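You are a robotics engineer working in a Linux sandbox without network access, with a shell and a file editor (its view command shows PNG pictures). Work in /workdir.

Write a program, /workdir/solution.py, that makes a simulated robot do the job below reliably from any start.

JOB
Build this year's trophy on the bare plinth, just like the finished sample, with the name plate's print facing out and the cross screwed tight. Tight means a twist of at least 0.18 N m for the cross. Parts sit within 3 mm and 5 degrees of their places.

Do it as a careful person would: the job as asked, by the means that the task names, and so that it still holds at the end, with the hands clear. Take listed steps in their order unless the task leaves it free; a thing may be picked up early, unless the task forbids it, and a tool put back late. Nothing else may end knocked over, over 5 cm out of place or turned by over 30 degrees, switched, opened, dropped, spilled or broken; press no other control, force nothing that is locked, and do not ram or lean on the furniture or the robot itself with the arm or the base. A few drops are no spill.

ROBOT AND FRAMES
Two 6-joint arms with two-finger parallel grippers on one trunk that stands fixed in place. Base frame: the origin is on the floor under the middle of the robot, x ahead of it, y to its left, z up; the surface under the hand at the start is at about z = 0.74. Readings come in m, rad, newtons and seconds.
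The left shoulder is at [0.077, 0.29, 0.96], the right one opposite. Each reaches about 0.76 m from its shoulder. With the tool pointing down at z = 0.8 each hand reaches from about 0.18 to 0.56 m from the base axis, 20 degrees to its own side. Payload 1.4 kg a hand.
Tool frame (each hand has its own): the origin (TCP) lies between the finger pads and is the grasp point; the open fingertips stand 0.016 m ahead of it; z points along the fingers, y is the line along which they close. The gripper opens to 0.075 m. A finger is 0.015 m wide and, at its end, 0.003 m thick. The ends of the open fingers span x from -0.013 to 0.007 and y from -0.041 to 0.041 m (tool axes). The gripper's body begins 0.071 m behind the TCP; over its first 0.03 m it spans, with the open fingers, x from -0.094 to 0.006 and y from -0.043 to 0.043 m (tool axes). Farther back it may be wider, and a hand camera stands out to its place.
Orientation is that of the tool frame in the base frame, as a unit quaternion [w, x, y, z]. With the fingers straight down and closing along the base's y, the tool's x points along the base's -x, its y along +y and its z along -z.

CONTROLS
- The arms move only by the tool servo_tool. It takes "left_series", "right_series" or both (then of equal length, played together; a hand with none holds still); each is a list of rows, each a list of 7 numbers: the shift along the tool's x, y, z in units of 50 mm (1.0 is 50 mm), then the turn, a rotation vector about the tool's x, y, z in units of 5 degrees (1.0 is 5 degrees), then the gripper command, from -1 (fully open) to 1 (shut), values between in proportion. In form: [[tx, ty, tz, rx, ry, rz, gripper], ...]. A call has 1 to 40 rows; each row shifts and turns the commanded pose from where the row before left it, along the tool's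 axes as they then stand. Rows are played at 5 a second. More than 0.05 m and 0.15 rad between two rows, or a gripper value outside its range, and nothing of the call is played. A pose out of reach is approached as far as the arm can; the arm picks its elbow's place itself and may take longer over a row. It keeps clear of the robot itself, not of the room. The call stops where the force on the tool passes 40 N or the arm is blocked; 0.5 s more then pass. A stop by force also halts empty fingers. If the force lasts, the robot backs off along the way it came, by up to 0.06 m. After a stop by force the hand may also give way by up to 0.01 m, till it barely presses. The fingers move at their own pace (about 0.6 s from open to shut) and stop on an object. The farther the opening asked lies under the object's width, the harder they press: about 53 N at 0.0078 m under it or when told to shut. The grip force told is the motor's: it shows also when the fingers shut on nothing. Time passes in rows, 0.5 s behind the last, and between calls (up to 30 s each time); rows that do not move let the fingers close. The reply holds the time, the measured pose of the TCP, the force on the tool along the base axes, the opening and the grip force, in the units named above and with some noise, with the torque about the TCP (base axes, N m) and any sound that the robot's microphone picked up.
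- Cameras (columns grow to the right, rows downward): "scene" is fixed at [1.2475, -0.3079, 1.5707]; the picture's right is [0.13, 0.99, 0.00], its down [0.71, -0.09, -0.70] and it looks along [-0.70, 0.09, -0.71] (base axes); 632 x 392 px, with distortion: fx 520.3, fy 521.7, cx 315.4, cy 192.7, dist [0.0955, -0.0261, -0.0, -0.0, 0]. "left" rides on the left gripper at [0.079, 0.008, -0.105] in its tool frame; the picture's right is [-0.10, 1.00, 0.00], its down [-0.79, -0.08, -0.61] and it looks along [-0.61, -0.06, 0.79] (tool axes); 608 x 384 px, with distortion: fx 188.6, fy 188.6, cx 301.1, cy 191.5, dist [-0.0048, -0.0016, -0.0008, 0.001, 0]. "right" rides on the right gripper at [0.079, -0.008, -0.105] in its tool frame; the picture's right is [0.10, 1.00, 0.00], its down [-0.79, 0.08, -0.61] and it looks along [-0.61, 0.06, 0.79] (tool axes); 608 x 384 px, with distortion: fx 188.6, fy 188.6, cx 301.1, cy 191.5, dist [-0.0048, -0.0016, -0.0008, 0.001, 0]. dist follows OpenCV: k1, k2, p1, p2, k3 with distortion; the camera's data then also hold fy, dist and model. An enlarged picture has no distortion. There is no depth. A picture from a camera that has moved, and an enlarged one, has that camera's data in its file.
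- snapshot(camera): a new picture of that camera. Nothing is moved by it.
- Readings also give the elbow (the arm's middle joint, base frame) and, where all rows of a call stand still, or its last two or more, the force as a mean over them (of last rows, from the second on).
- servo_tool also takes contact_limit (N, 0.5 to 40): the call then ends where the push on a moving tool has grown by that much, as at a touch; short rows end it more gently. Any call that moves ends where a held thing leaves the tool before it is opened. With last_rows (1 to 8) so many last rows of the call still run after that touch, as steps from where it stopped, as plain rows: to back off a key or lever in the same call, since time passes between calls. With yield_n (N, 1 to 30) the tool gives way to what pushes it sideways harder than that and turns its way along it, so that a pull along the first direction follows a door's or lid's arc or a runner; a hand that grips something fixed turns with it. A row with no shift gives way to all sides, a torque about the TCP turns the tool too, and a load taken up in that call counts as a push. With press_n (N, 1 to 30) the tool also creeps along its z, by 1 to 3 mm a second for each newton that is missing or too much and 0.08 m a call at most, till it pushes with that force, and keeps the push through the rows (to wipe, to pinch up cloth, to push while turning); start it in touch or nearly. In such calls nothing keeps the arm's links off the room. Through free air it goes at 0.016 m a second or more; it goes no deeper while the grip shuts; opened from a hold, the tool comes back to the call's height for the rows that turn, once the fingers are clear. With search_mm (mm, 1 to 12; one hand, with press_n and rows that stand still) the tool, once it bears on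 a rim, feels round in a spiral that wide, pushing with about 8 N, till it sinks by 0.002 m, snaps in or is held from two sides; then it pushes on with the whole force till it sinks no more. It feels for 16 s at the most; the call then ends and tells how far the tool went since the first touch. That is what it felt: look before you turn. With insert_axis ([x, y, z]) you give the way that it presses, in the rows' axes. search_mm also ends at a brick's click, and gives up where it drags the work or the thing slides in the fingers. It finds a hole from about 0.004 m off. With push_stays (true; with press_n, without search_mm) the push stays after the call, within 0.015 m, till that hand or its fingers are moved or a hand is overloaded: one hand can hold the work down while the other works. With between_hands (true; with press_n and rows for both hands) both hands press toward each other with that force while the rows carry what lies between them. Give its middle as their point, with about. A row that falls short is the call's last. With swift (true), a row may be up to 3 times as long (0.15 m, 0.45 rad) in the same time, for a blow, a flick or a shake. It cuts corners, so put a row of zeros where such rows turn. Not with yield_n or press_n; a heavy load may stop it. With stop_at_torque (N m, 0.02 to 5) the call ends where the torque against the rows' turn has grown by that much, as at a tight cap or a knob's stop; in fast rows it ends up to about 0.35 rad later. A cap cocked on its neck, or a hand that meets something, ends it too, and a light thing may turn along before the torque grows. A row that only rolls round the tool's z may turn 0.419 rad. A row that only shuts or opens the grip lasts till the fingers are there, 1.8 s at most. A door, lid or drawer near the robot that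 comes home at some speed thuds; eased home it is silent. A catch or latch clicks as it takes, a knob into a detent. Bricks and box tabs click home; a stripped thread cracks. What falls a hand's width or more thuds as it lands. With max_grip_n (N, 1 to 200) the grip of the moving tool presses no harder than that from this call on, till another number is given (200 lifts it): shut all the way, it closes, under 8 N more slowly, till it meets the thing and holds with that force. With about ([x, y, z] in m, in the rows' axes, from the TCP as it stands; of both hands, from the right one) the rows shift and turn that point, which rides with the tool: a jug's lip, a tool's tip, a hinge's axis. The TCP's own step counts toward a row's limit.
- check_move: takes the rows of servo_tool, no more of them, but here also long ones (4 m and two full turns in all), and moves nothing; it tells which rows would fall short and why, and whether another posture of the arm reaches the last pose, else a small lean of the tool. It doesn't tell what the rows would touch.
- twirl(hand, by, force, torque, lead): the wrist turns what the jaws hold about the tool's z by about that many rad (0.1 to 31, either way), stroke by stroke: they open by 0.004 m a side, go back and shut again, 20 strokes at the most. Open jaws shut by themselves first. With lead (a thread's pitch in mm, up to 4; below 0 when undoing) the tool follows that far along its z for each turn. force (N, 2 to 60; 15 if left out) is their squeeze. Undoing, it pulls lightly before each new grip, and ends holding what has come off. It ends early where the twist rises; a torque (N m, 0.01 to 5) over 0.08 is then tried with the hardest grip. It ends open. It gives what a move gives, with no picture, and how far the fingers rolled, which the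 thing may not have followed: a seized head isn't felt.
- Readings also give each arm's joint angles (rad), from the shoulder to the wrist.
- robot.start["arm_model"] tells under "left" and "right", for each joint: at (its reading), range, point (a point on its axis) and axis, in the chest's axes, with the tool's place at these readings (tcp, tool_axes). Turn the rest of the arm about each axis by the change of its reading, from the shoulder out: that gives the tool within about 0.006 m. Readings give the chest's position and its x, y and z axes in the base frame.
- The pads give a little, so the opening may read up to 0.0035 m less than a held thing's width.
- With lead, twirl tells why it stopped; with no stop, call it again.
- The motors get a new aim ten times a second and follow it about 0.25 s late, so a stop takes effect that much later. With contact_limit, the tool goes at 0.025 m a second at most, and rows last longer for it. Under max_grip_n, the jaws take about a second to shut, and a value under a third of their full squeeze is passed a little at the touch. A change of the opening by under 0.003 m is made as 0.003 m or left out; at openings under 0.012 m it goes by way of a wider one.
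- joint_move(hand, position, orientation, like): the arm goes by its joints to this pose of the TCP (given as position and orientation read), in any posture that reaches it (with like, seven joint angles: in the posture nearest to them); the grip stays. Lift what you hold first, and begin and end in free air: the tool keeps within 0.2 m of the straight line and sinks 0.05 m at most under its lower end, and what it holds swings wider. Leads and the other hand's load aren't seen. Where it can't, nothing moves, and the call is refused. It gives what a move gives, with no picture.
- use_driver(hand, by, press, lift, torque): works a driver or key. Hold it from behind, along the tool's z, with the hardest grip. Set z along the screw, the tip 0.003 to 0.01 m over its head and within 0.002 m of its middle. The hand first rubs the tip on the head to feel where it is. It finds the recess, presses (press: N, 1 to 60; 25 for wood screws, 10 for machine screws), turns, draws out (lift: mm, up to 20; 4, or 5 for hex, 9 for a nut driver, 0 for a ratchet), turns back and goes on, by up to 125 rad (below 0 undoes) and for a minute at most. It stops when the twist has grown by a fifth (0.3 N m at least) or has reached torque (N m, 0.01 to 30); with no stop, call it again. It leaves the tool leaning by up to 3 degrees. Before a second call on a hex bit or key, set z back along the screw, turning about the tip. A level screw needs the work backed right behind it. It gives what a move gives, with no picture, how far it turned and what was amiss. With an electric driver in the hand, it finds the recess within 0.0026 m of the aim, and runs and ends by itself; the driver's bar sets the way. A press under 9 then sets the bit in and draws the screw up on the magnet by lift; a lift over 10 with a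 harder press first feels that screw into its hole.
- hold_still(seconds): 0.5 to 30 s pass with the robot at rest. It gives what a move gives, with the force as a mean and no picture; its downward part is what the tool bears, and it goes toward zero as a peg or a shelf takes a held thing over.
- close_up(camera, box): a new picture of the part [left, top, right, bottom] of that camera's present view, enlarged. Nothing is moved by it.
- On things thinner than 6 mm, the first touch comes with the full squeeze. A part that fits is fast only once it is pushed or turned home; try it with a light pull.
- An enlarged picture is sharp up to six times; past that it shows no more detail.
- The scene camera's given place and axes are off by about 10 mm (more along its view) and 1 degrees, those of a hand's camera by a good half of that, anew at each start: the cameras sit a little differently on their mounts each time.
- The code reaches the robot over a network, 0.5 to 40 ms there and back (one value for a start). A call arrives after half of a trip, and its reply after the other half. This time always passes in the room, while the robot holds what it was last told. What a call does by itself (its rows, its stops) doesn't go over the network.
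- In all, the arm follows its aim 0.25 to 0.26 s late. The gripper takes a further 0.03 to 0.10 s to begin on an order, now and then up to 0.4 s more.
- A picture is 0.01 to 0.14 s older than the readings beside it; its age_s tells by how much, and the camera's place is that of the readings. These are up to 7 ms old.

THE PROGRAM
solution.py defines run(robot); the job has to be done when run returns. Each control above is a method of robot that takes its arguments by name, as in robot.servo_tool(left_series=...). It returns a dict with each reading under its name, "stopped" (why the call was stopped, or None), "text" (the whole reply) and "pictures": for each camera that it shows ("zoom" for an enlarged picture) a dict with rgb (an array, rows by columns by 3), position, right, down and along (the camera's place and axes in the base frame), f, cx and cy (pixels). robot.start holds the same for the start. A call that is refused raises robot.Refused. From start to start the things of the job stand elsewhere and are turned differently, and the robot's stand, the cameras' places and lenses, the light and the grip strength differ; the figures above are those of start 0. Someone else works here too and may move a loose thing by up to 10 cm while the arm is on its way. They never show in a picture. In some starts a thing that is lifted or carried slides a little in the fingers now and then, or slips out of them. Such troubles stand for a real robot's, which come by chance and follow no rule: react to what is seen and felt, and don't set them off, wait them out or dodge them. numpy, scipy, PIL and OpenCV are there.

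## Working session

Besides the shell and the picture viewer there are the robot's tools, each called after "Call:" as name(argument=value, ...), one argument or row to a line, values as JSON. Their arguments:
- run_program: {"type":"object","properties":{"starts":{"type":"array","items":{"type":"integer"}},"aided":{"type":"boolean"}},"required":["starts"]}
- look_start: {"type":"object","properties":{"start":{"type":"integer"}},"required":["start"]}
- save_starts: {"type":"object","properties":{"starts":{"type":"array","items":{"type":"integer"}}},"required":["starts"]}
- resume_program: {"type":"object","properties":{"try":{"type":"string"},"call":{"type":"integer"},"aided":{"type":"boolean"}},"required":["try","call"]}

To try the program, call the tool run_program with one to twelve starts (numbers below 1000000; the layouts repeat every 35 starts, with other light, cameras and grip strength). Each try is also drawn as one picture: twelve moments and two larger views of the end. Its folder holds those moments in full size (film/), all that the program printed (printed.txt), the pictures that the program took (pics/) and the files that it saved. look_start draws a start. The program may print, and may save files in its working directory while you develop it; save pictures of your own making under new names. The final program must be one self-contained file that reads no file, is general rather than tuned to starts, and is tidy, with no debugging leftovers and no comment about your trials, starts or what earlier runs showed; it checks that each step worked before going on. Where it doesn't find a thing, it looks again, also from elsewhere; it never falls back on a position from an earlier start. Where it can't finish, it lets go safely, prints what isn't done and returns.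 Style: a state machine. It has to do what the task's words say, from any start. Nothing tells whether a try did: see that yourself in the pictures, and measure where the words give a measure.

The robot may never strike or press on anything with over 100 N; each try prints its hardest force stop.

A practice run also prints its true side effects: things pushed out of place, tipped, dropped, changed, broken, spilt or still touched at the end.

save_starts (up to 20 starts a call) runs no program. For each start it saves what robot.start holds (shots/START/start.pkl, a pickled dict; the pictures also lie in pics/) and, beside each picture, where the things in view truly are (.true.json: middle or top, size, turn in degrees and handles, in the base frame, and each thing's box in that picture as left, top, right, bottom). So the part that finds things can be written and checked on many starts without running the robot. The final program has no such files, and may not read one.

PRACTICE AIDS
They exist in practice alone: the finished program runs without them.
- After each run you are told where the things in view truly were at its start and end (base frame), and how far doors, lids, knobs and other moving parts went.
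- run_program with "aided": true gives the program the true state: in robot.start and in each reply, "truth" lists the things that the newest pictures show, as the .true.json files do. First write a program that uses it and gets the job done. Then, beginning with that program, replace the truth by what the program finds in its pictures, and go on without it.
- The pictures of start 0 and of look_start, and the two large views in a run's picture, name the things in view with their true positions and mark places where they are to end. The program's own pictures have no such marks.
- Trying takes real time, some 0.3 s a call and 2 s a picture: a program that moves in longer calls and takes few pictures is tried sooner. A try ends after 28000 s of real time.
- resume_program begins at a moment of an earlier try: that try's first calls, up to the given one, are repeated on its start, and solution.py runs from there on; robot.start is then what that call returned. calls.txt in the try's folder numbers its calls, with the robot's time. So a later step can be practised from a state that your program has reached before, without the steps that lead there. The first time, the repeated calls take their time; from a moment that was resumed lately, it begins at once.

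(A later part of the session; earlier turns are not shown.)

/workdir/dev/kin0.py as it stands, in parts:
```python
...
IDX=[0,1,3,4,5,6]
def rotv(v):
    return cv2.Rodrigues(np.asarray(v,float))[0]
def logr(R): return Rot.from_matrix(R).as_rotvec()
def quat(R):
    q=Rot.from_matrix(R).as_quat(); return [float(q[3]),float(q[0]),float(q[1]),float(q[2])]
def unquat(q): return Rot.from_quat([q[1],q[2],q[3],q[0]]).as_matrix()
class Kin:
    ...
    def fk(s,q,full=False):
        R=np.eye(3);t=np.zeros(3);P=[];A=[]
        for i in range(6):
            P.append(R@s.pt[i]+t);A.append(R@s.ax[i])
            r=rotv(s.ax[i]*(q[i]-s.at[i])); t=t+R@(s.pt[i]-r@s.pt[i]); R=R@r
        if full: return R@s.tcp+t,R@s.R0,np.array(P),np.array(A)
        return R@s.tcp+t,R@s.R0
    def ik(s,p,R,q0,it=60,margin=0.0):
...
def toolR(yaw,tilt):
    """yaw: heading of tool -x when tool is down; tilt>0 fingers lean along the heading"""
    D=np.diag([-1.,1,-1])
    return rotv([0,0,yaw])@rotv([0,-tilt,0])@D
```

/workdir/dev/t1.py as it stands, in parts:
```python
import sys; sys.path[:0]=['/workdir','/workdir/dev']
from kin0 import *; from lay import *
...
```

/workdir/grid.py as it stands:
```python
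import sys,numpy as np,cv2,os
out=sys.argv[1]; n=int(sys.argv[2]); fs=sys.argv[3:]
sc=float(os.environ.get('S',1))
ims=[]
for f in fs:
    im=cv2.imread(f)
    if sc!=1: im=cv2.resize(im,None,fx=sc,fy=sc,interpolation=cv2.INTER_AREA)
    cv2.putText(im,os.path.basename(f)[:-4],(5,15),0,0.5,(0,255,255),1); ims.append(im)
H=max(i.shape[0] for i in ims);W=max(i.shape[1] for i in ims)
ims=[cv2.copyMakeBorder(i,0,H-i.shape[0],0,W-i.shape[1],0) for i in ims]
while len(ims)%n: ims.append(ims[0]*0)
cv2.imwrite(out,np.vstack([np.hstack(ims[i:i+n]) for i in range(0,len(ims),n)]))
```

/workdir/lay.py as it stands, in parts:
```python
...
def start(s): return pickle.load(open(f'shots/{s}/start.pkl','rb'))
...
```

Call:
run_program(
  starts=[15],
)

```text
start 15: the program ran to its end; ended at 10 s after 16 calls; force stops 0; side effects: none; picture: runs/005_start15/film.png
truly, at the start (base frame, m): round foot middle [0.402, -0.38, 0.747], turned -31.0 degrees; large ring middle [0.497, -0.073, 0.745], turned -100.0 degrees; cone middle [0.236, 0.08, 0.753], turned 116.0 degrees; medium ring middle [0.182, -0.044, 0.745], turned -115.0 degrees; stem middle [0.413, -0.194, 0.757], turned 121.0 degrees; small ring middle [0.304, 0.167, 0.745], turned 59.0 degrees; collar middle [0.362, 0.186, 0.747], turned 149.0 degrees; neck middle [0.266, -0.209, 0.747], turned -107.0 degrees; crown middle [0.302, 0.319, 0.756], turned 9.0 degrees; name plate middle [0.522, -0.225, 0.76], turned -64.0 degrees; cross middle [0.325, -0.114, 0.748], turned -94.0 degrees; bare plinth middle [0.37, 0.04, 0.84], turned -90.0 degrees; plate holder middle [0.522, -0.225, 0.746], turned -64.0 degrees; finished trophy middle [0.654, 0.147, 0.857], turned -115.0 degrees; sample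 sign middle [0.603, 0.33, 0.76], turned -90.0 degrees
truly, at the end (base frame, m): round foot middle [0.402, -0.38, 0.747], turned -31.0 degrees; large ring middle [0.497, -0.073, 0.745], turned -100.0 degrees; cone middle [0.236, 0.08, 0.753], turned 116.0 degrees; medium ring middle [0.182, -0.044, 0.745], turned -115.0 degrees; stem middle [0.413, -0.194, 0.757], turned 121.0 degrees; small ring middle [0.304, 0.167, 0.745], turned 59.0 degrees; collar middle [0.362, 0.186, 0.747], turned 149.0 degrees; neck middle [0.266, -0.209, 0.747], turned -107.0 degrees; crown middle [0.302, 0.319, 0.756], turned 9.0 degrees; name plate middle [0.522, -0.225, 0.76], turned -64.0 degrees; cross middle [0.325, -0.114, 0.748], turned -94.0 degrees; pencil middle [0.723, -0.444, 0.829], turned -29.0 degrees; bare plinth middle [0.37, 0.04, 0.84], turned -90.0 degrees; pen middle [0.726, -0.475, 0.815], turned 29.0 degrees; plate holder middle [0.522, -0.225, 0.746], turned -64.0 degrees; marker pen middle [0.753, -0.443, 0.811], turned 17.0 degrees
1009 -1.03702153  1.09958341 -0.58248753] 2.164286580875567e-06
time: 1.6
left_position: [0.3024, 0.1441, 0.9927]
left_orientation: [0.004, 0.004, 1.0, 0.003]
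left_contact_force: [0.5, 0.2, -0.9]
left_ft_torque: [-0.02, 0.02, -0.02]
left_gripper_width: 0.075
left_finger_force: 0.0
left_joint angles: [0.503, 0.202, 0.0, 1.548, 1.386, 1.58, 0.494]
left_elbow: [0.124, 0.2649, 1.2192]
right_position: [0.55, -0.3525, 0.994]
right_orientation: [0.684, -0.269, 0.67, -0.102]
right_contact_force: [0.9, 0.2, 2.1]
right_ft_torque: [0.09, 0.11, -0.06]
right_gripper_width: 0.075
right_finger_force: 0.0
right_joint angles: [-0.209, 0.216, 0.0, 2.363, -0.962, 1.127, -0.55]
right_elbow: [0.1349, -0.3159, 1.218]
chest position: [0.0001, 0.0001, 0.96]
chest axes: [[1.0, -0.0001, 0.0], [0.0001, 1.0, 0.0], [0.0, 0.0, 1.0]]
[-0.36202904  0.36400405  2.25595037 -1.04925909  0.94929797  0.98830451] 4.830214528129444e-06
time: 2.9
left_position: [0.3024, 0.1441, 0.9927]
left_orientation: [0.004, 0.004, 1.0, 0.003]
left_contact_force: [-0.3, 0.6, 0.0]
left_ft_torque: [0.0, 0.02, 0.01]
left_gripper_width: 0.075
left_finger_force: 0.0
left_joint angles: [0.503, 0.202, 0.0, 1.548, 1.386, 1.58, 0.494]
left_elbow: [0.124, 0.2649, 1.2192]
right_position: [0.5479, -0.3505, 0.9952]
right_orientation: [0.585, 0.236, 0.672, 0.387]
right_contact_force: [-3.6, 2.4, 2.1]
right_ft_torque: [0.03, 0.05, -0.07]
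right_gripper_width: 0.075
right_finger_force: 0.0
right_joint angles: [-0.356, 0.349, 0.0, 2.271, -1.03, 0.967, 0.913]
right_elbow: [0.1629, -0.338, 1.208]
chest position: [0.0001, 0.0001, 0.96]
chest axes: [[1.0, 0.0, 0.0], [0.0, 1.0, 0.0], [0.0, 0.0, 1.0]]
[-0.2117463   0.22948146  2.37821009 -1.03702153  1.09958341 -0.58248753] 2.164286580875567e-06
time: 4.2
left_position: [0.3024, 0.1442, 0.9927]
left_orientation: [0.004, 0.004, 1.0, 0.003]
left_contact_force: [-0.1, -0.7, -0.8]
left_ft_torque: [0.04, -0.01, -0.02]
left_gripper_width: 0.075
left_finger_force: 0.0
left_joint angles: [0.503, 0.202, 0.0, 1.548, 1.386, 1.58, 0.494]
left_elbow: [0.124, 0.2649, 1.2192]
right_position: [0.5521, -0.3473, 0.9954]
right_orientation: [0.701, -0.268, 0.656, -0.08]
right_contact_force: [2.8, -0.9, -1.5]
right_ft_torque: [0.06, -0.01, 0.05]
right_gripper_width: 0.075
right_finger_force: 0.1
right_joint angles: [-0.216, 0.246, 0.0, 2.365, -1.037, 1.079, -0.504]
right_elbow: [0.1419, -0.318, 1.216]
chest position: [0.0001, 0.0001, 0.96]
chest axes: [[1.0, 0.0, 0.0], [0.0, 1.0, 0.0], [0.0, 0.0, 1.0]]
```

```bash
cd /workdir; python3 grid.py v/a.png 3 runs/005_start15/pics/*_zoom.png; ls runs/005_start15
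```

```text
calls.txt
film
film.png
g.pkl
pics
printed.txt
solution.py
```

View /workdir/v/a.png

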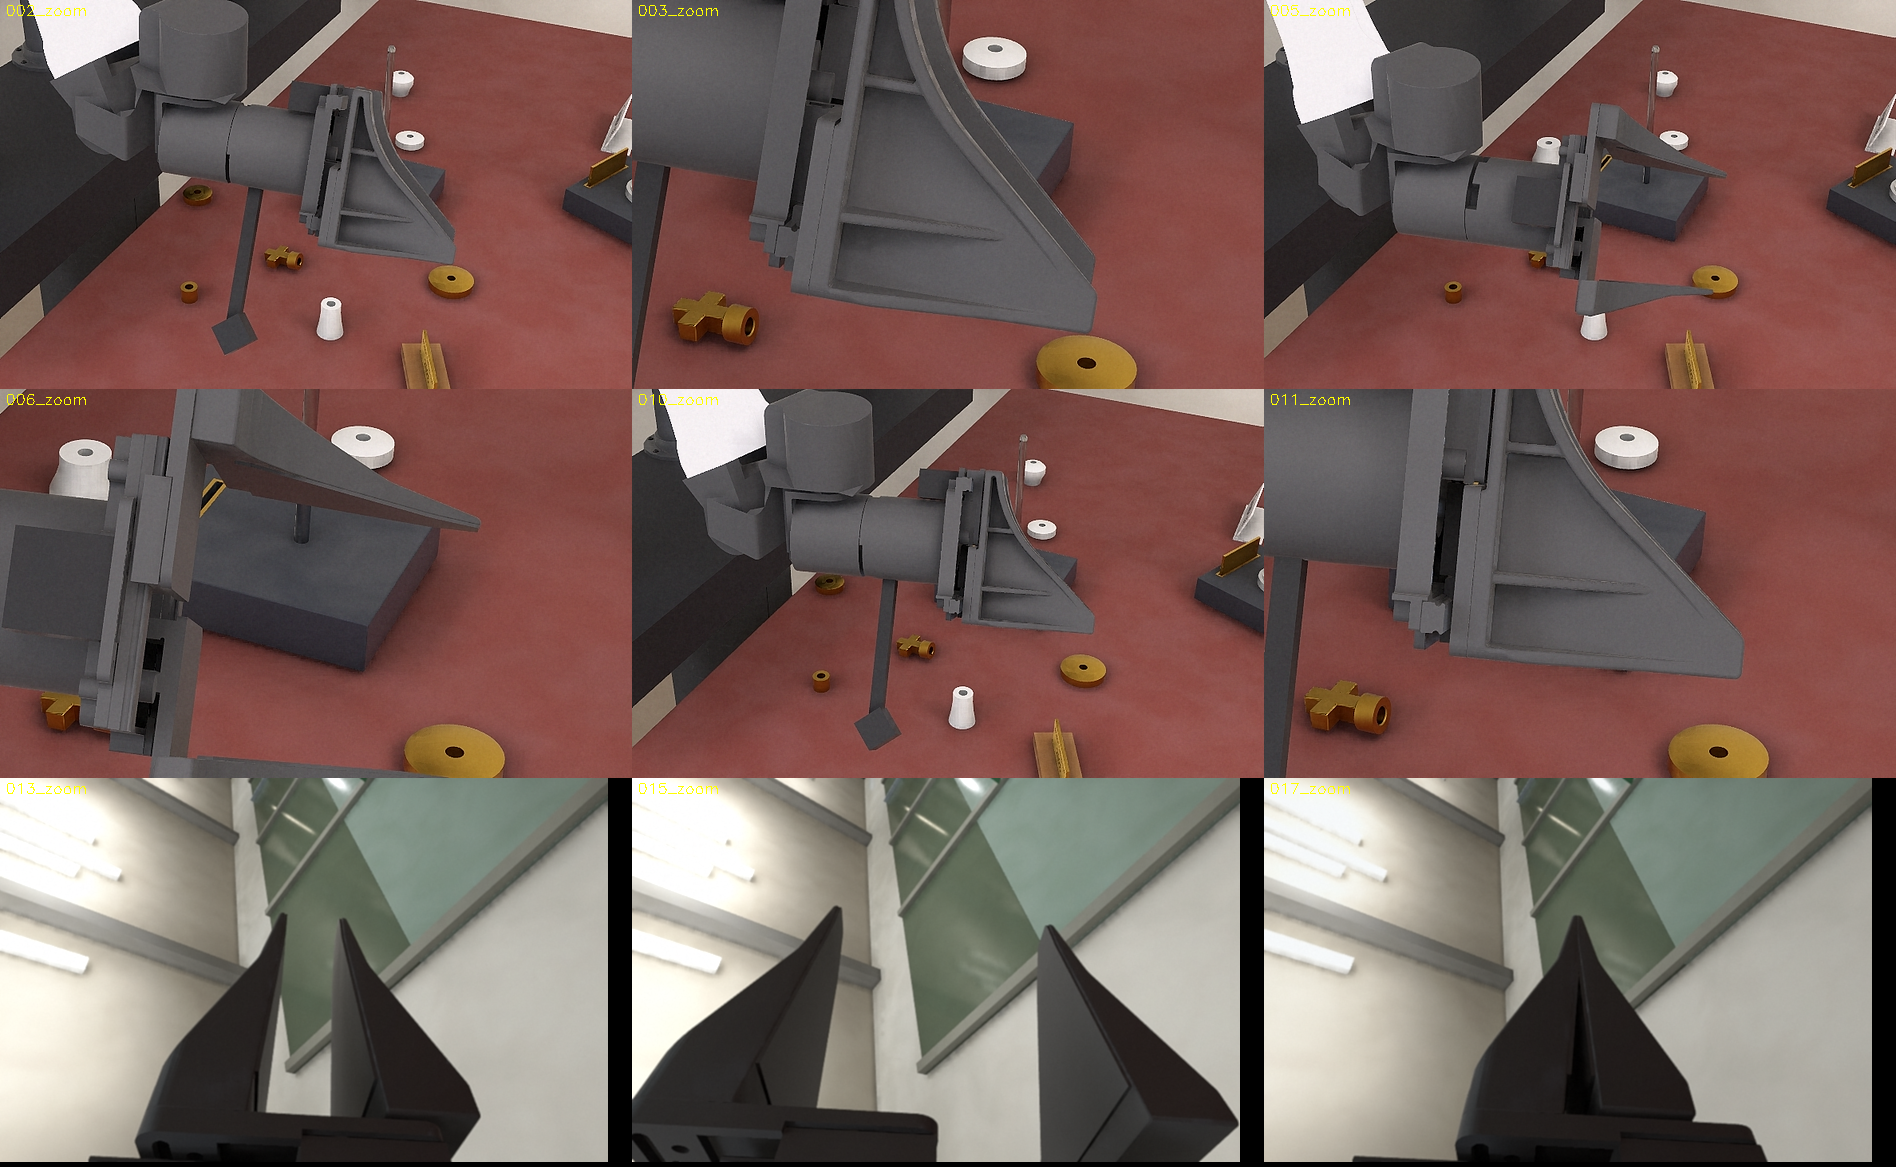

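```bash
cd /workdir; cat > dev/t2.py <<'E'
import sys; sys.path[:0]=['/workdir','/workdir/dev']
from kin0 import *
o=pickle.load(open('runs/005_start15/g.pkl','rb'))
def proj(c,p):
    d=np.asarray(p)-c['position']; z=d@c['along']
    return np.stack([c['cx']+c['f']*(d@c['right'])/z,c['cy']+c['f']*(d@c['down'])/z],-1)
ims=[]
for i,(ax,y) in ((4,(0,0)),(5,(0,0)),(2,(1,-0.04)),(3,(1,0))):
    p,q,c=o[i]; R=unquat(q); p=np.array(p)
    # resample the picture on the tool plane
    s=0.0005 if i%2==0 else 0.00025
    zs=np.arange(-0.27,0.05,s) if i%2==0 else np.arange(-0.12,0.04,s)
    xs=np.arange(-0.14,0.12,s) if i%2==0 else np.arange(-0.09,0.04,s)
    if ax==1: xs=xs-xs.mean()
    Z,X=np.meshgrid(zs,xs)
    P=p+Z[...,None]*R[:,2]+X[...,None]*R[:,ax]+y*R[:,1-ax]
    u=proj(c,P).astype(np.float32)
    im=cv2.remap(c['rgb'][:,:,::-1],u[...,0],u[...,1],cv2.INTER_LINEAR)
    st=0.02 if i%2==0 else .01
    for v in np.arange(-.3,.2,st):
        a=int(round((v-zs[0])/s)); b=int(round((v-xs[0])/s))
        col=(0,255,255) if abs(v)<1e-6 else (200,160,0)
        cv2.line(im,(a,0),(a,2000),col,1); cv2.line(im,(0,b),(2000,b),col,1)
        cv2.putText(im,'%d'%round(v*1000),(a+1,10),0,.35,(0,255,0)); cv2.putText(im,'%d'%round(v*1000),(1,b-2),0,.35,(0,255,0))
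    ims.append(im[:520,:640])
cv2.imwrite('v/a.png',np.vstack([np.hstack(ims[:2]),np.hstack(ims[2:])]))
E
python3 dev/t2.py
```

```text
(no output)
```

View /workdir/v/a.png

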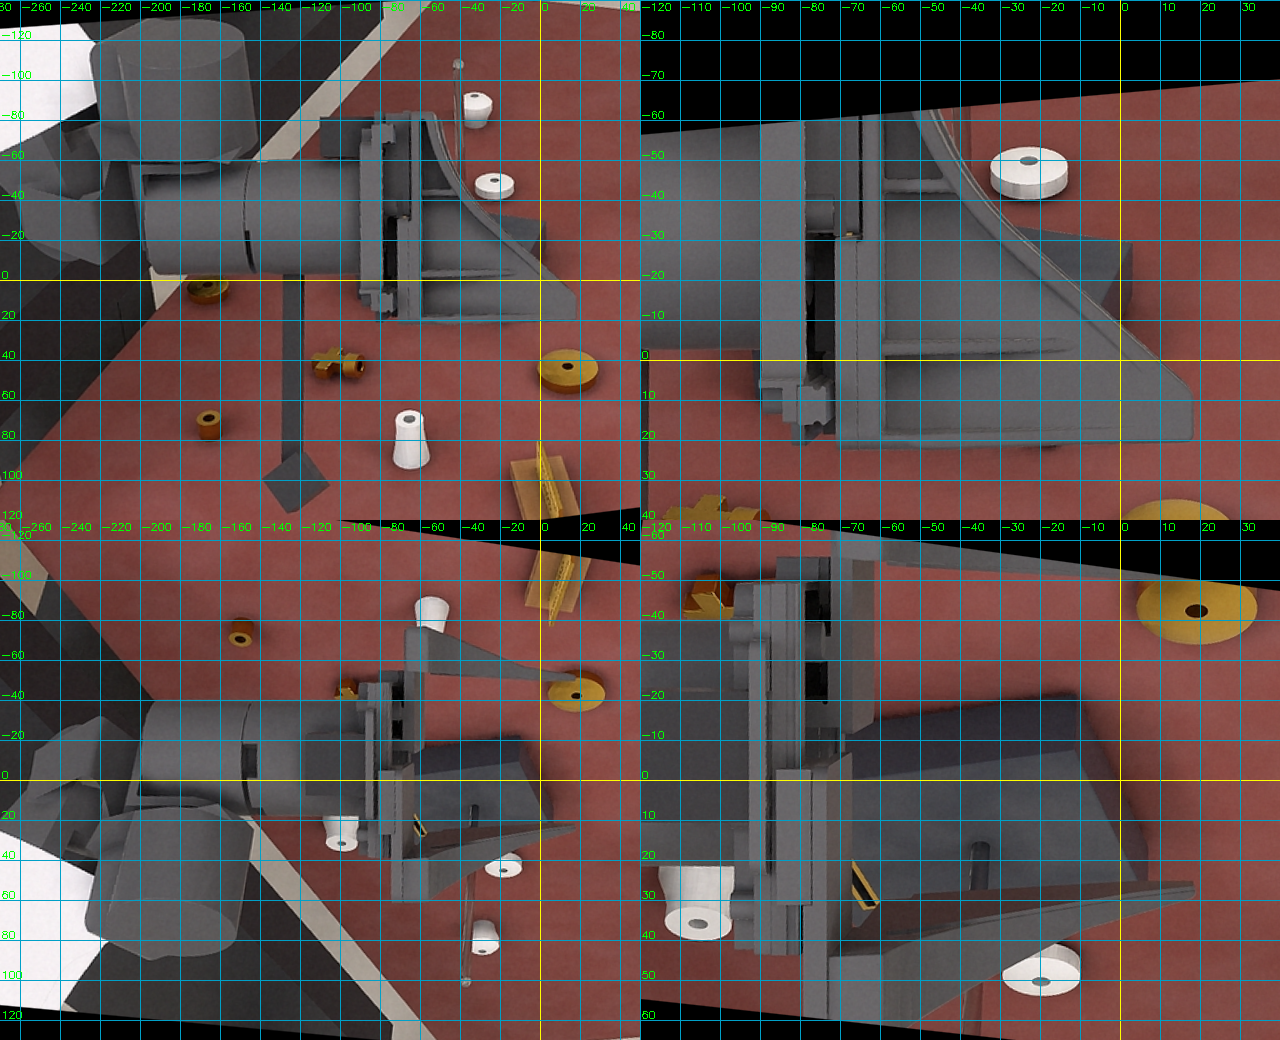

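```bash
cd /workdir; cat > dev/arm0.py <<'E'
def proj(c,p):
    d=np.asarray(p)-c['position']; z=d@c['along']
    return np.stack([c['cx']+c['f']*(d@c['right'])/z,c['cy']+c['f']*(d@c['down'])/z],-1)
def full(q): return [float(v) for v in (q[0],q[1],0,q[2],q[3],q[4],q[5])]
class Arm0:
    def __init__(s,robot,hand):
        s.r=robot;s.h=hand;s.k=Kin(robot.start,hand);s.g=-1;s.log=[];s.take(robot.start);s.qc=s.q.copy();s.pc,s.Rc=s.p,s.R
    def take(s,a):
        s.a=a;s.p=np.array(a[s.h+'_position']);s.R=unquat(a[s.h+'_orientation']);s.q=np.array(a[s.h+'_joint angles'])[IDX]
        s.F=np.array(a[s.h+'_contact_force']);s.T=np.array(a[s.h+'_ft_torque']);s.w=a[s.h+'_gripper_width']
    def note(s,tag): s.log.append(dict(tag=tag,qc=s.qc.copy(),pc=s.pc.copy(),Rc=s.Rc.copy(),q=s.q.copy(),p=s.p,R=s.R,F=s.F,T=s.T,t=s.a['time'],w=s.w,stop=s.a['stopped']))
    def jm(s,p,R,q0=None):
        q,e=s.k.ik(p,R,s.qc if q0 is None else q0)
        s.take(s.r.joint_move(hand=s.h,position=[float(v) for v in p],orientation=quat(R),like=full(q)))
        s.qc,s.pc,s.Rc=q,np.array(p),R; s.note('jm')
    def lin(s,p,R,step=0.02,tail=0,tag='lin',**kw):
        p=np.array(p);w=logr(s.Rc.T@R);n=int(max(1,np.ceil(np.linalg.norm(p-s.pc)/step),np.ceil(np.linalg.norm(w)/0.1)))
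        rows=[];Rk=s.Rc
        for i in range(n):
            rows.append([*(Rk.T@(p-s.pc)/n/0.05),*(w/n/np.radians(5)),s.g]);Rk=Rk@rotv(w/n)
        rows+=[[0]*6+[s.g]]*tail
        s.take(s.r.servo_tool(**{s.h+'_series':[[float(v) for v in r] for r in rows]},**kw))
        s.pc,s.Rc=p,R;s.qc=s.k.ik(p,R,s.qc)[0];s.note(tag)
    def toq(s,q,**kw): s.lin(*s.k.fk(q),**kw)
E
cat > dev/e2.py <<'E'
def run(robot):
    np.set_printoptions(precision=4,suppress=True,linewidth=200)
    A=Arm0(robot,'right')
    A.jm([0.5,-0.3,0.96],toolR(0,np.radians(40)))
    q0=A.qc.copy()
    for i in range(3): A.toq(q0,tag='zero')
    A.take(robot.hold_still(seconds=3));A.note('hold')
    st=np.array([.003,.004,.006,.012,.008,.02])
    for k in [1,2,3,4,5,6,7,8,7,6,5,4,3,2,1,0,-1,-2,-3,-4,-5,-6,-7,-8,-7,-6,-5,-4,-3,-2,-1,0,1,2,2.2,2.4,2.6,2.8,3.0,3.1,3.2,3.3,3.4]:
        A.toq(q0+k*st,tag='s%g'%k)
    A.take(robot.hold_still(seconds=3));A.note('hold')
    rs=np.random.RandomState(0)
    for i in range(30):
        A.toq(q0+rs.randn(6)*[.1,.1,.1,.15,.15,.3],tag='r')
    for i in range(2):
        A.toq(q0-10*st,tag='b');A.toq(q0,tag='c');A.toq(q0+10*st,tag='b');A.toq(q0,tag='c')
    pickle.dump(A.log,open('log.pkl','wb'))
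E
cat dev/kin0.py dev/arm0.py dev/e2.py > solution.py
```

```text
(no output)
```

Call:
run_program(
  starts=[0],
)

```text
start 0: the program ran to its end; ended at 112 s after 87 calls; force stops 0; side effects: none; picture: runs/006_start0/film.png
truly, at the start (base frame, m): round foot middle [0.448, -0.371, 0.747], turned 161.0 degrees; large ring middle [0.664, 0.072, 0.745], turned 93.0 degrees; cone middle [0.407, 0.161, 0.753], turned 31.0 degrees; medium ring middle [0.462, -0.129, 0.745], turned 49.0 degrees; stem middle [0.577, -0.161, 0.757], turned 103.0 degrees; small ring middle [0.506, 0.206, 0.745], turned 122.0 degrees; collar middle [0.516, 0.111, 0.747], turned -33.0 degrees; neck middle [0.677, 0.006, 0.747], turned 152.0 degrees; crown middle [0.401, 0.229, 0.756], turned -101.0 degrees; name plate middle [0.57, -0.271, 0.76], turned -93.0 degrees; cross middle [0.34, 0.019, 0.748], turned 64.0 degrees; plate holder middle [0.57, -0.271, 0.746], turned -93.0 degrees; bare plinth middle [0.52, -0.01, 0.84], turned -90.0 degrees
truly, at the end (base frame, m): round foot middle [0.448, -0.371, 0.747], turned 161.0 degrees; large ring middle [0.664, 0.072, 0.745], turned 93.0 degrees; cone middle [0.407, 0.161, 0.753], turned 31.0 degrees; medium ring middle [0.462, -0.129, 0.745], turned 49.0 degrees; stem middle [0.577, -0.161, 0.757], turned 103.0 degrees; small ring middle [0.506, 0.206, 0.745], turned 122.0 degrees; collar middle [0.516, 0.111, 0.747], turned -33.0 degrees; neck middle [0.677, 0.006, 0.747], turned 152.0 degrees; crown middle [0.401, 0.229, 0.756], turned -101.0 degrees; name plate middle [0.57, -0.271, 0.76], turned -93.0 degrees; cross middle [0.34, 0.019, 0.748], turned 64.0 degrees; plate holder middle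 [0.57, -0.271, 0.746], turned -93.0 degrees; bare plinth middle [0.52, -0.01, 0.84], turned -90.0 degrees; pencil middle [0.873, -0.494, 0.829], turned -29.0 degrees
```

```bash
cd /workdir; cat > dev/t3.py <<'E'
import sys,glob,pickle,numpy as np
L=pickle.load(open(sorted(glob.glob('runs/*/log.pkl'))[-1] if len(sys.argv)<2 else sys.argv[1],'rb'))
f=lambda v,w=5,d=0:' '.join('%*.*f'%(w,d,x) for x in v)
q0=L[0]['q']
for l in L: print('%5s %5.1f'%(l['tag'],l['t']),'q',f((l['q']-q0)*1e3,4),'| c-q',f((l['qc']-l['q'])*1e3,4),'| dp',f((l['p']-l['pc'])*1e3,5,1),'| F',f(l['F'],4,1),l['stop'] or '')
E
python3 dev/t3.py
```

```text
   jm   1.1 q    0    0    0    0    0    0 | c-q    2  -24   23  -70   -0  -30 | dp  -9.6   0.4 -10.2 | F  4.2  0.2  1.1 
 zero   1.8 q    0   -5   16  -58    0  -21 | c-q    2  -19    7  -12   -0   -9 | dp  -1.2  -0.6  -6.8 | F  2.6 -0.2  0.8 
 zero   2.5 q    0   -5   16  -58    0  -21 | c-q    2  -19    7  -12   -0   -9 | dp  -1.2  -0.6  -6.8 | F  2.5  0.3 -0.6 
 zero   3.2 q    0   -5   16  -58    0  -21 | c-q    2  -19    7  -12   -0   -9 | dp  -1.2  -0.5  -6.7 | F  2.9 -0.7  0.5 
 hold   6.7 q    0   -5   16  -58    0  -21 | c-q    2  -19    7  -12   -0   -9 | dp  -1.3  -0.4  -6.7 | F  2.5 -0.4  0.5 
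   s1   7.4 q    0   -5   16  -58    2  -20 | c-q    5  -15   13   -0    6   10 | dp   2.6  -1.3  -1.6 | F  2.1  0.4  0.6 
   s2   8.2 q    4   -5   21  -56   12   -2 | c-q    4  -11   14   10    4   12 | dp   5.7  -1.5   1.6 | F  3.3 -0.8 -0.8 
   s3   8.9 q    4   -5   28  -51   14   19 | c-q    7   -7   13   17   10   11 | dp   6.8  -1.9   3.4 | F  2.8 -1.9  0.9 
   s4   9.6 q    7   -5   35  -39   21   38 | c-q    7   -3   12   17   11   12 | dp   7.0  -1.5   4.4 | F  1.3 -0.5  1.0 
   s5  10.3 q   14   -5   37  -25   35   57 | c-q    3    1   16   15    5   13 | dp   7.6  -0.5   7.2 | F  1.6 -0.7  1.1 
   s6  11.2 q   14   -5   56  -18   38   80 | c-q    6    5    3   20   10   10 | dp   5.7  -0.9   4.9 | F  1.5  0.0  0.5 
   s7  11.9 q   18   -5   56   -2   45   97 | c-q    5    9    9   16   11   13 | dp   6.5  -0.5   7.5 | F  0.1  0.0  0.9 
   s8  12.6 q   21   -4   58   12   54  118 | c-q    5   12   13   14   10   12 | dp   7.1  -0.5   9.8 | F  1.1 -0.5  1.3 
   s7  13.4 q   21   -4   58   14   54  118 | c-q    2    8    7   -0    2   -8 | dp   2.2   0.1   5.2 | F -1.3  0.8  0.4 
   s6  14.1 q   19   -5   58   14   54  104 | c-q    1    5    1  -12   -6  -14 | dp  -2.1  -0.2   0.8 | F -0.4  0.2  1.0 
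   s5  14.8 q   18   -5   58    5   50   87 | c-q   -1    1   -5  -15  -10  -17 | dp  -4.6  -0.7  -3.0 | F  0.0 -0.1 -0.3 
   s4  15.5 q   18   -5   58   -4   45   64 | c-q   -4   -3  -11  -18  -13  -14 | dp  -6.9  -0.3  -6.8 | F -0.1 -0.1 -0.4 
   s3  16.2 q   16   -5   58  -18   33   45 | c-q   -5   -7  -17  -16   -9  -15 | dp  -8.2   0.9 -10.2 | F -0.4  0.5 -0.8 
   s2  16.9 q   14   -5   44  -27   26   26 | c-q   -6  -11   -9  -19  -10  -16 | dp  -7.1   1.7  -9.8 | F -1.5  0.8 -1.6 
   s1  17.7 q   11   -5   44  -46   19    3 | c-q   -6  -15  -15  -12  -11  -13 | dp  -7.1   1.2 -12.9 | F  0.1  0.0 -1.5 
   s0  18.4 q   11   -5   39  -51   16  -16 | c-q   -9  -19  -16  -19  -16  -14 | dp  -8.4   1.6 -15.3 | F -0.4 -0.1 -1.6 
  s-1  19.1 q    7   -7   34  -65    3  -33 | c-q   -8  -21  -17  -17  -11  -17 | dp  -8.3   2.2 -17.2 | F  0.2  1.0 -2.3 
  s-2  19.8 q    4   -9   28  -79   -2  -56 | c-q   -8  -23  -17  -15  -14  -14 | dp  -7.9   2.1 -18.5 | F  0.1  1.0 -1.9 
  s-3  20.5 q    2  -11   23  -93  -11  -77 | c-q   -9  -25  -18  -13  -13  -13 | dp  -7.0   2.3 -19.5 | F  0.1  0.2 -2.2 
  s-4  21.2 q   -1  -16   16 -103  -18  -96 | c-q   -9  -24  -17  -15  -14  -14 | dp  -7.0   1.8 -19.2 | F -0.2  0.4 -2.3 
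  s-5  21.9 q   -7  -23   13 -116  -32 -114 | c-q   -6  -21  -20  -14   -8  -16 | dp  -7.3   2.0 -19.1 | F  0.3  0.5 -0.8 
  s-6  22.7 q   -8  -23    6 -126  -35 -136 | c-q   -8  -25  -19  -16  -13  -14 | dp  -7.0   2.1 -20.5 | F  0.3 -0.2 -1.6 
  s-7  23.4 q  -10  -28   -5 -133  -44 -157 | c-q   -9  -24  -14  -21  -12  -13 | dp  -6.6   2.5 -19.4 | F -0.2  0.0 -2.1 
  s-8  24.1 q  -14  -35   -6 -152  -49 -175 | c-q   -8  -21  -19  -14  -15  -15 | dp  -6.1   1.9 -19.2 | F  0.6  0.9 -1.5 
  s-7  24.8 q  -14  -35   -6 -157  -51 -177 | c-q   -5  -17  -13    3   -5    7 | dp  -1.6   1.0 -12.4 | F  1.1  0.6 -0.8 
  s-6  25.5 q  -14  -35   -6 -156  -51 -166 | c-q   -2  -13   -7   14    3   16 | dp   1.6   0.4  -6.5 | F  1.0 -0.1 -1.0 
  s-5  26.2 q  -14  -35   -6 -150  -49 -145 | c-q    1   -9   -1   20    9   15 | dp   3.9   0.6  -1.6 | F  2.4  0.3 -0.1 
  s-4  27.1 q  -10  -35   -6 -131  -40 -119 | c-q    0   -5    5   13    8    9 | dp   3.7   0.7   1.1 | F  1.1 -0.6 -0.2 
  s-3  27.8 q  -10  -35   -5 -123  -39 -103 | c-q    3   -1   10   17   15   13 | dp   5.8   0.4   5.3 | F  1.7 -1.4  0.3 
  s-2  28.5 q   -8  -35    0 -112  -30  -86 | c-q    4    3   11   18   14   16 | dp   6.2  -0.7   7.5 | F  1.1  0.3  1.0 
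  s-1  29.2 q   -7  -33    6  -96  -19  -65 | c-q    6    5   11   14   11   15 | dp   5.9  -1.7   8.9 | F  0.8  0.1  1.4 
   s0  29.9 q   -3  -33    9  -86   -7  -44 | c-q    5    9   14   16    7   14 | dp   7.0  -1.9  11.2 | F  0.7 -0.9  1.2 
   s1  30.6 q    0  -33   21  -79    0  -23 | c-q    5   13    8   21    8   13 | dp   6.3  -1.6  11.1 | F  0.6  0.0  1.2 
   s2  31.4 q    0  -33   23  -65    5   -6 | c-q    8   17   12   19   11   16 | dp   7.1  -2.3  13.3 | F  0.9 -0.1  2.3 
 s2.2  32.1 q    2  -30   27  -58    9    0 | c-q    7   15    9   14    9   14 | dp   5.6  -2.0  10.7 | F -0.8 -0.5  1.4 
 s2.4  32.8 q    2  -28   27  -54   10    3 | c-q    7   13   10   13    9   15 | dp   5.6  -2.0  10.6 | F  0.5 -1.0  0.4 
 s2.6  33.5 q    2  -28   27  -49   10   14 | c-q    8   14   11   10   11    8 | dp   5.2  -1.8  10.9 | F -0.8 -0.6  0.8 
 s2.8  34.2 q    2  -28   28  -48   12   15 | c-q    9   15   12   12   10   11 | dp   5.7  -1.9  11.6 | F -0.2 -0.5  1.0 
   s3  34.9 q    4  -26   30  -44   16   15 | c-q    7   14   11   10    8   15 | dp   5.5  -1.9  11.4 | F -0.1 -0.7  1.1 
 s3.1  35.7 q    5  -26   30  -44   16   15 | c-q    6   14   11   11    9   17 | dp   5.6  -2.1  11.6 | F -0.8 -0.1  1.6 
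 s3.2  36.4 q    5  -26   32  -44   16   17 | c-q    7   15   10   12   10   17 | dp   5.5  -1.9  11.2 | F  0.7  0.5  0.4 
 s3.3  37.1 q    5  -26   32  -44   17   28 | c-q    7   15   11   14    9    8 | dp   5.9  -1.8  11.5 | F  0.0 -0.9  1.5 
 s3.4  37.8 q    7  -26   37  -39   21   29 | c-q    5   15    6   10    6    9 | dp   3.6  -1.9   9.8 | F -1.5 -1.2  1.7 
 hold  41.3 q    7  -26   37  -35   22   29 | c-q    5   15    6    6    5    9 | dp   3.1  -1.7   9.3 | F -1.7  0.1  0.2 
    r  43.4 q  175    2  105  256  260 -304 | c-q    4   14   16   10   20  -19 | dp   6.9   4.0   7.0 | F  0.6  0.0  0.9 
    r  46.0 q  103  -16   16   12   35  380 | c-q   -6  -23   -4  -20  -13   27 | dp  -5.9  -1.0 -14.0 | F  2.0  0.1 -0.7 
    r  47.7 q   88  -14   53    0  209  -60 | c-q  -10    2   14  -20   15  -31 | dp  -0.1   7.4   2.9 | F  0.7  0.7  2.3 
    r  49.9 q   37  -93 -211    7  139 -243 | c-q   -4  -17  -22   21   -9   -9 | dp   2.9   0.8 -12.7 | F  0.2  0.0 -1.4 
    r  51.6 q  227 -145    9  -72  216  377 | c-q    2  -25   18  -26   14   34 | dp  -0.2  -0.0  -8.0 | F  3.1  0.4  1.5 
    r  53.3 q   18   -5  -48 -344  -32   38 | c-q   -0   19  -18  -23  -20  -21 | dp  -8.4  -2.5  -3.2 | F -3.4  0.0 -0.2 
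    r  55.2 q  122   73  -17 -140 -149 -430 | c-q    3   23    1   25   -8  -26 | dp   6.2  -0.9  13.6 | F -0.3 -0.1  1.3 
    r  57.8 q -166  154  -10 -133 -178  179 | c-q   -2   17  -18   -3  -10   24 | dp  -5.1  -0.8   0.8 | F -3.4  0.6 -1.0 
    r  59.7 q -160  -25  -52  -32  -84 -355 | c-q    1  -20  -15   20    7  -29 | dp   0.9   1.5 -12.6 | F -0.5  0.2 -1.8 
    r  61.4 q   -7    0   16  -23  -86 -159 | c-q    6   19   13   -2   -9   20 | dp   4.1  -5.2  12.2 | F -1.0 -0.8  1.4 
    r  63.5 q  -61  -35  -47 -301   16 -150 | c-q   -4  -25  -12  -28   11   -0 | dp  -4.3   4.6 -22.4 | F  0.7  0.0 -1.5 
    r  65.2 q -157    5  -48  -86   98   -9 | c-q   -4   17  -20   24   11   18 | dp   0.8   3.5   3.2 | F -3.4  0.9 -1.6 
    r  67.5 q  115 -127   49 -154 -115 -185 | c-q    1  -21   14  -19  -16  -18 | dp   0.6  -2.1  -6.5 | F  3.4 -1.1  1.1 
    r  69.2 q  -28  -37  -75   47   50 -470 | c-q   -1   18  -19   18   20  -21 | dp  -1.1   4.5   1.3 | F -4.9 -0.8 -1.4 
    r  72.0 q  142  147  131  -72 -145  260 | c-q    9   18   10  -25  -16   27 | dp   0.8  -7.6   7.2 | F  0.2 -0.8  2.3 
    r  73.9 q  -35  124   56   59   38  195 | c-q   -3  -26  -12   17   15  -13 | dp  -1.9   4.6 -12.6 | F  0.3  0.1 -1.9 
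    r  75.8 q   -3  141   18   15  265 -405 | c-q    6   13   17  -25   17  -29 | dp   0.8   1.2   7.7 | F -0.6 -1.1  1.8 
    r  77.3 q -120   91  -73  199  -37 -269 | c-q   -5  -18  -22   22  -25   15 | dp  -1.7  -2.5 -12.5 | F  0.5  0.2 -1.7 
    r  79.8 q  190  112  192   89 -119  515 | c-q    4   12   18  -23  -10   28 | dp   2.6  -4.0   6.9 | F  0.4 -0.3  0.7 
    r  82.1 q  -21   71  135  -75   80  263 | c-q   -4  -15  -18  -18   12  -16 | dp -10.8   4.8 -13.4 | F  0.6  0.5 -1.5 
    r  83.8 q   39 -119   72  104  -87  -54 | c-q    1  -15  -19   25  -17  -21 | dp   0.9  -2.7  -9.6 | F  0.5 -0.6 -2.3 
    r  85.5 q  -36  147   91   10 -105  113 | c-q   -5   14   -1  -19  -11   19 | dp  -3.7  -0.5   4.3 | F -1.1  0.6  0.7 
    r  87.4 q  -64   -5  -26   24   68  -74 | c-q   -1  -16  -15    7   18  -18 | dp  -1.7   4.5 -11.4 | F  1.2  0.4 -1.4 
    r  89.1 q   33 -108 -115   15   29  139 | c-q    9  -25  -11  -19   -4   22 | dp  -3.5  -6.2 -18.5 | F  0.2  0.9 -2.3 
    r  91.4 q  234   63  -69   89 -187 -154 | c-q    6    7    1    8  -10  -14 | dp   3.8  -2.8   4.1 | F -1.9 -0.9 -1.1 
    r  93.5 q    0  133  -62 -161  -26 -218 | c-q   -5   14   10  -33   11  -11 | dp  -3.6   4.9   5.9 | F -1.4 -0.6  0.3 
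    r  95.8 q  110 -110  -80 -133  -77  520 | c-q    5  -22  -12   -3    2   29 | dp  -0.1  -2.9 -16.1 | F -0.3 -0.6 -2.0 
    r  98.6 q   96  -32 -101   45 -159 -463 | c-q    1   16    1   12    9  -30 | dp   1.4   2.6   9.0 | F -1.1  0.4  0.0 
    r 100.1 q  119  -12  103    1  110 -246 | c-q    2   20   12  -23   18   21 | dp  -0.9   1.6   9.0 | F  0.5  0.1  2.2 
    r 101.8 q  -96   28  -43 -157  -49  -44 | c-q   -5   16  -15  -17  -19   19 | dp  -6.6  -0.3  -0.1 | F -4.5  0.5 -1.2 
    b 103.0 q  -26  -45  -45 -171  -63 -212 | c-q   -2  -19    8  -19  -17  -18 | dp  -0.4  -1.4  -7.9 | F  1.4 -1.1  0.1 
    c 104.3 q    0  -44    9  -89   -7  -51 | c-q    2   20   14   19    7   21 | dp   7.5  -0.6  15.8 | F -0.7  1.0  1.1 
    b 105.7 q   32    3   65   35   73  152 | c-q    0   13   18   15    7   18 | dp   8.8   0.6  11.7 | F  0.5 -1.3  1.3 
    c 107.0 q   12    0   39  -51   19   -9 | c-q  -10  -24  -16  -19  -19  -21 | dp  -8.3   1.9 -17.7 | F  0.5  0.7 -1.9 
    b 108.3 q  -22  -47  -13 -175  -67 -212 | c-q   -6  -17  -24  -15  -13  -18 | dp  -7.0   1.5 -20.1 | F -0.1  0.4 -2.0 
    c 109.6 q    2  -44   18  -95   -7  -47 | c-q    0   20    5   25    7   17 | dp   6.3   0.5  13.8 | F -0.6 -0.1  1.4 
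    b 111.0 q   30    2   70   29   73  155 | c-q    2   14   13   21    7   15 | dp   8.8   0.4  10.5 | F -0.1 -0.3  1.8 
    c 112.3 q   12    0   34  -49   19   -6 | c-q  -10  -24  -11  -21  -19  -24 | dp  -7.7   2.1 -16.7 | F  0.4  0.0 -1.6 
```

```bash
cd /workdir; cat > dev/t4.py <<'E'
import sys; sys.path[:0]=['/workdir','/workdir/dev']
from kin0 import *; from lay import *
k=Kin(start(0),'right')
L=pickle.load(open('runs/006_start0/log.pkl','rb'))
X=[];Y=[]
for l in L[1:]:
    t,M,P,A=k.fk(l['q'],True); J=np.vstack([np.cross(A,t-P).T,A.T])
    X.append(l['qc']-l['q']);Y.append(J.T@np.r_[l['F'],l['T']])
X=np.array(X);Y=np.array(Y)
for j in range(6):
    a=np.polyfit(X[:,j],Y[:,j],1);print(j,a,np.std(Y[:,j]-np.polyval(a,X[:,j])))
E
python3 dev/t4.py
cat > dev/e3.py <<'E'
def cam_of(A):
    y=0.008 if A.h=='left' else -0.008
    c=dict(A.cam0); R0=A.cam0R
    for k in('right','down','along'): c[k]=A.R@R0.T@c[k]
    c['position']=A.p+A.R@R0.T@(c['position']-A.cam0p)
    return c
def zoom(robot,A,p,mag):
    u=proj(cam_of(A),p);w=304/mag;h=192/mag
    u=np.clip(u,[w,h],[608-w,384-h])
    return robot.close_up(camera=A.h,box=[float(v) for v in(u[0]-w,u[1]-h,u[0]+w,u[1]+h)])['pictures']['zoom']
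def mk(robot):
    As={}
    for h in('left','right'):
        A=As[h]=Arm0(robot,h);A.cam0=robot.start['pictures'][h];A.cam0R=A.R;A.cam0p=A.p
    return As
def park(A):
    sg=1 if A.h=='left' else -1
    A.lin([A.pc[0],A.pc[1],1.05],A.Rc,step=.04);A.lin([0.36,sg*.42,1.05],toolR(sg*.3,.5),step=.04)
def run(robot):
    np.set_printoptions(precision=4,suppress=True,linewidth=200)
    As=mk(robot);T={t['name']:t for t in robot.start['truth']};out=[]
    for A in As.values(): park(A)
    for h,sg in(('right',-1),('left',1)):
        A=As[h]
        for n,t in T.items():
            c=np.array(t['centre'])
            if n in('plate holder','sample sign','bare plinth','finished trophy') or c[1]*sg<0.05*sg: continue
            yaw=np.arctan2(c[1]-sg*.3,c[0]-.06);u=np.array([np.cos(yaw),np.sin(yaw),0])
            A.lin([c[0],c[1],1.02],toolR(yaw,.6),step=.04)
            for dz,back,lean,mag in((.09,-.02,.3,4),(.025,.025,.62,4)):
                A.lin(c+[0,0,dz]-back*u,toolR(yaw,lean),step=.03,tail=2)
                z=zoom(robot,A,c,mag); out.append((n,h,A.log[-1],z))
            A.lin([c[0],c[1],1.02],toolR(yaw,.6),step=.04)
        if h=='right':
            c=np.array(T['bare plinth']['centre']);yaw=np.arctan2(c[1]-sg*.3,c[0]-.06);u=np.array([np.cos(yaw),np.sin(yaw),0])
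            A.lin([c[0],c[1],1.05],toolR(yaw,.6),step=.04)
            for back,z_,lean in((0,.985,.6),(.03,.975,.9)):
                A.lin(np.r_[c[:2]+[.01,0],z_]-back*u,toolR(yaw,lean),tail=2)
                for p,mag in(([c[0]+.01,c[1],.935],6),([c[0]+.01,c[1],.85],1.01),([c[0],c[1],.77],2)):
                    out.append(('rod',h,A.log[-1],zoom(robot,A,p,mag)))
        park(A)
    pickle.dump(out,open('shots.pkl','wb'))
E
cat dev/kin0.py dev/arm0.py dev/e3.py > solution.py
```

```text
0 [-18.19527489  -0.03662453] 0.24478951691462728
1 [-2.47957544e+01 -2.05876320e-02] 0.41193730990925115
2 [-4.39873113e+01 -4.00271961e-02] 0.37699166227063347
3 [-5.21253374 -0.02802244] 0.38470730981109713
4 [0.3399082  0.01755643] 0.10236789563788974
5 [-2.41282108 -0.00501764] 0.039056644075127496
```

Call:
run_program(
  starts=[1],
  aided=true,
)

```text
start 1: the program ran to its end; ended at 97 s after 83 calls; force stops 1, the hardest at 59 N; side effects: none; picture: runs/007_start1/film.png
truly, at the start (base frame, m): round foot middle [0.336, -0.229, 0.747], turned 10.0 degrees; large ring middle [0.239, -0.11, 0.745], turned -56.0 degrees; cone middle [0.274, 0.227, 0.753], turned 137.0 degrees; medium ring middle [0.553, -0.033, 0.745], turned 83.0 degrees; stem middle [0.251, 0.115, 0.757], turned 72.0 degrees; small ring middle [0.399, 0.208, 0.745], turned -176.0 degrees; collar middle [0.532, 0.142, 0.747], turned 3.0 degrees; neck middle [0.449, -0.253, 0.747], turned -14.0 degrees; crown middle [0.468, 0.121, 0.756], turned 98.0 degrees; name plate middle [0.534, -0.293, 0.76], turned -98.0 degrees; cross middle [0.262, -0.228, 0.748], turned 128.0 degrees; bare plinth middle [0.37, -0.01, 0.84], turned -90.0 degrees; plate holder middle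 [0.534, -0.293, 0.746], turned -98.0 degrees; sample sign middle [0.603, 0.28, 0.76], turned -90.0 degrees; finished trophy middle [0.676, 0.052, 0.857], turned -122.0 degrees
truly, at the end (base frame, m): round foot middle [0.336, -0.229, 0.747], turned 10.0 degrees; large ring middle [0.239, -0.11, 0.745], turned -56.0 degrees; cone middle [0.274, 0.227, 0.753], turned 137.0 degrees; medium ring middle [0.553, -0.033, 0.745], turned 83.0 degrees; stem middle [0.251, 0.115, 0.757], turned 72.0 degrees; small ring middle [0.399, 0.208, 0.745], turned -176.0 degrees; collar middle [0.532, 0.142, 0.747], turned 3.0 degrees; neck middle [0.449, -0.253, 0.747], turned -14.0 degrees; crown middle [0.423, 0.123, 0.756], turned 171.0 degrees; name plate middle [0.534, -0.293, 0.76], turned -98.0 degrees; cross middle [0.262, -0.228, 0.748], turned 128.0 degrees; plate holder middle [0.534, -0.293, 0.746], turned -98.0 degrees; sample sign middle [0.603, 0.28, 0.76], turned -90.0 degrees; bare plinth middle [0.367, -0.013, 0.84], turned -90.0 degrees; pencil middle [0.723, -0.494, 0.829], turned -29.0 degrees
```

```bash
cd /workdir; python3 - <<'E'
import pickle,cv2,numpy as np
o=pickle.load(open('runs/007_start1/shots.pkl','rb'))
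ims=[]
for i,(n,h,l,z) in enumerate(o):
    im=z['rgb'][::-1,::-1,::-1].copy()
    im=cv2.resize(im,(380,240),interpolation=cv2.INTER_AREA)
    cv2.putText(im,f'{i} {n} {h}',(5,15),0,.5,(0,255,255));ims.append(im)
    if l['stop']: print(i,l['stop'])
while len(ims)%5: ims.append(ims[0]*0)
cv2.imwrite('v/a.png',np.vstack([np.hstack(ims[i:i+5]) for i in range(0,len(ims),5)]))
E
cat runs/007_start1/calls.txt | grep -i -n "stop\|force" | head
```

```text
1 stopped in row 5 (right hand): the force on the tool passed its limit at 59 N (the readings are from after the stop); the commanded pose is now the measured one
```

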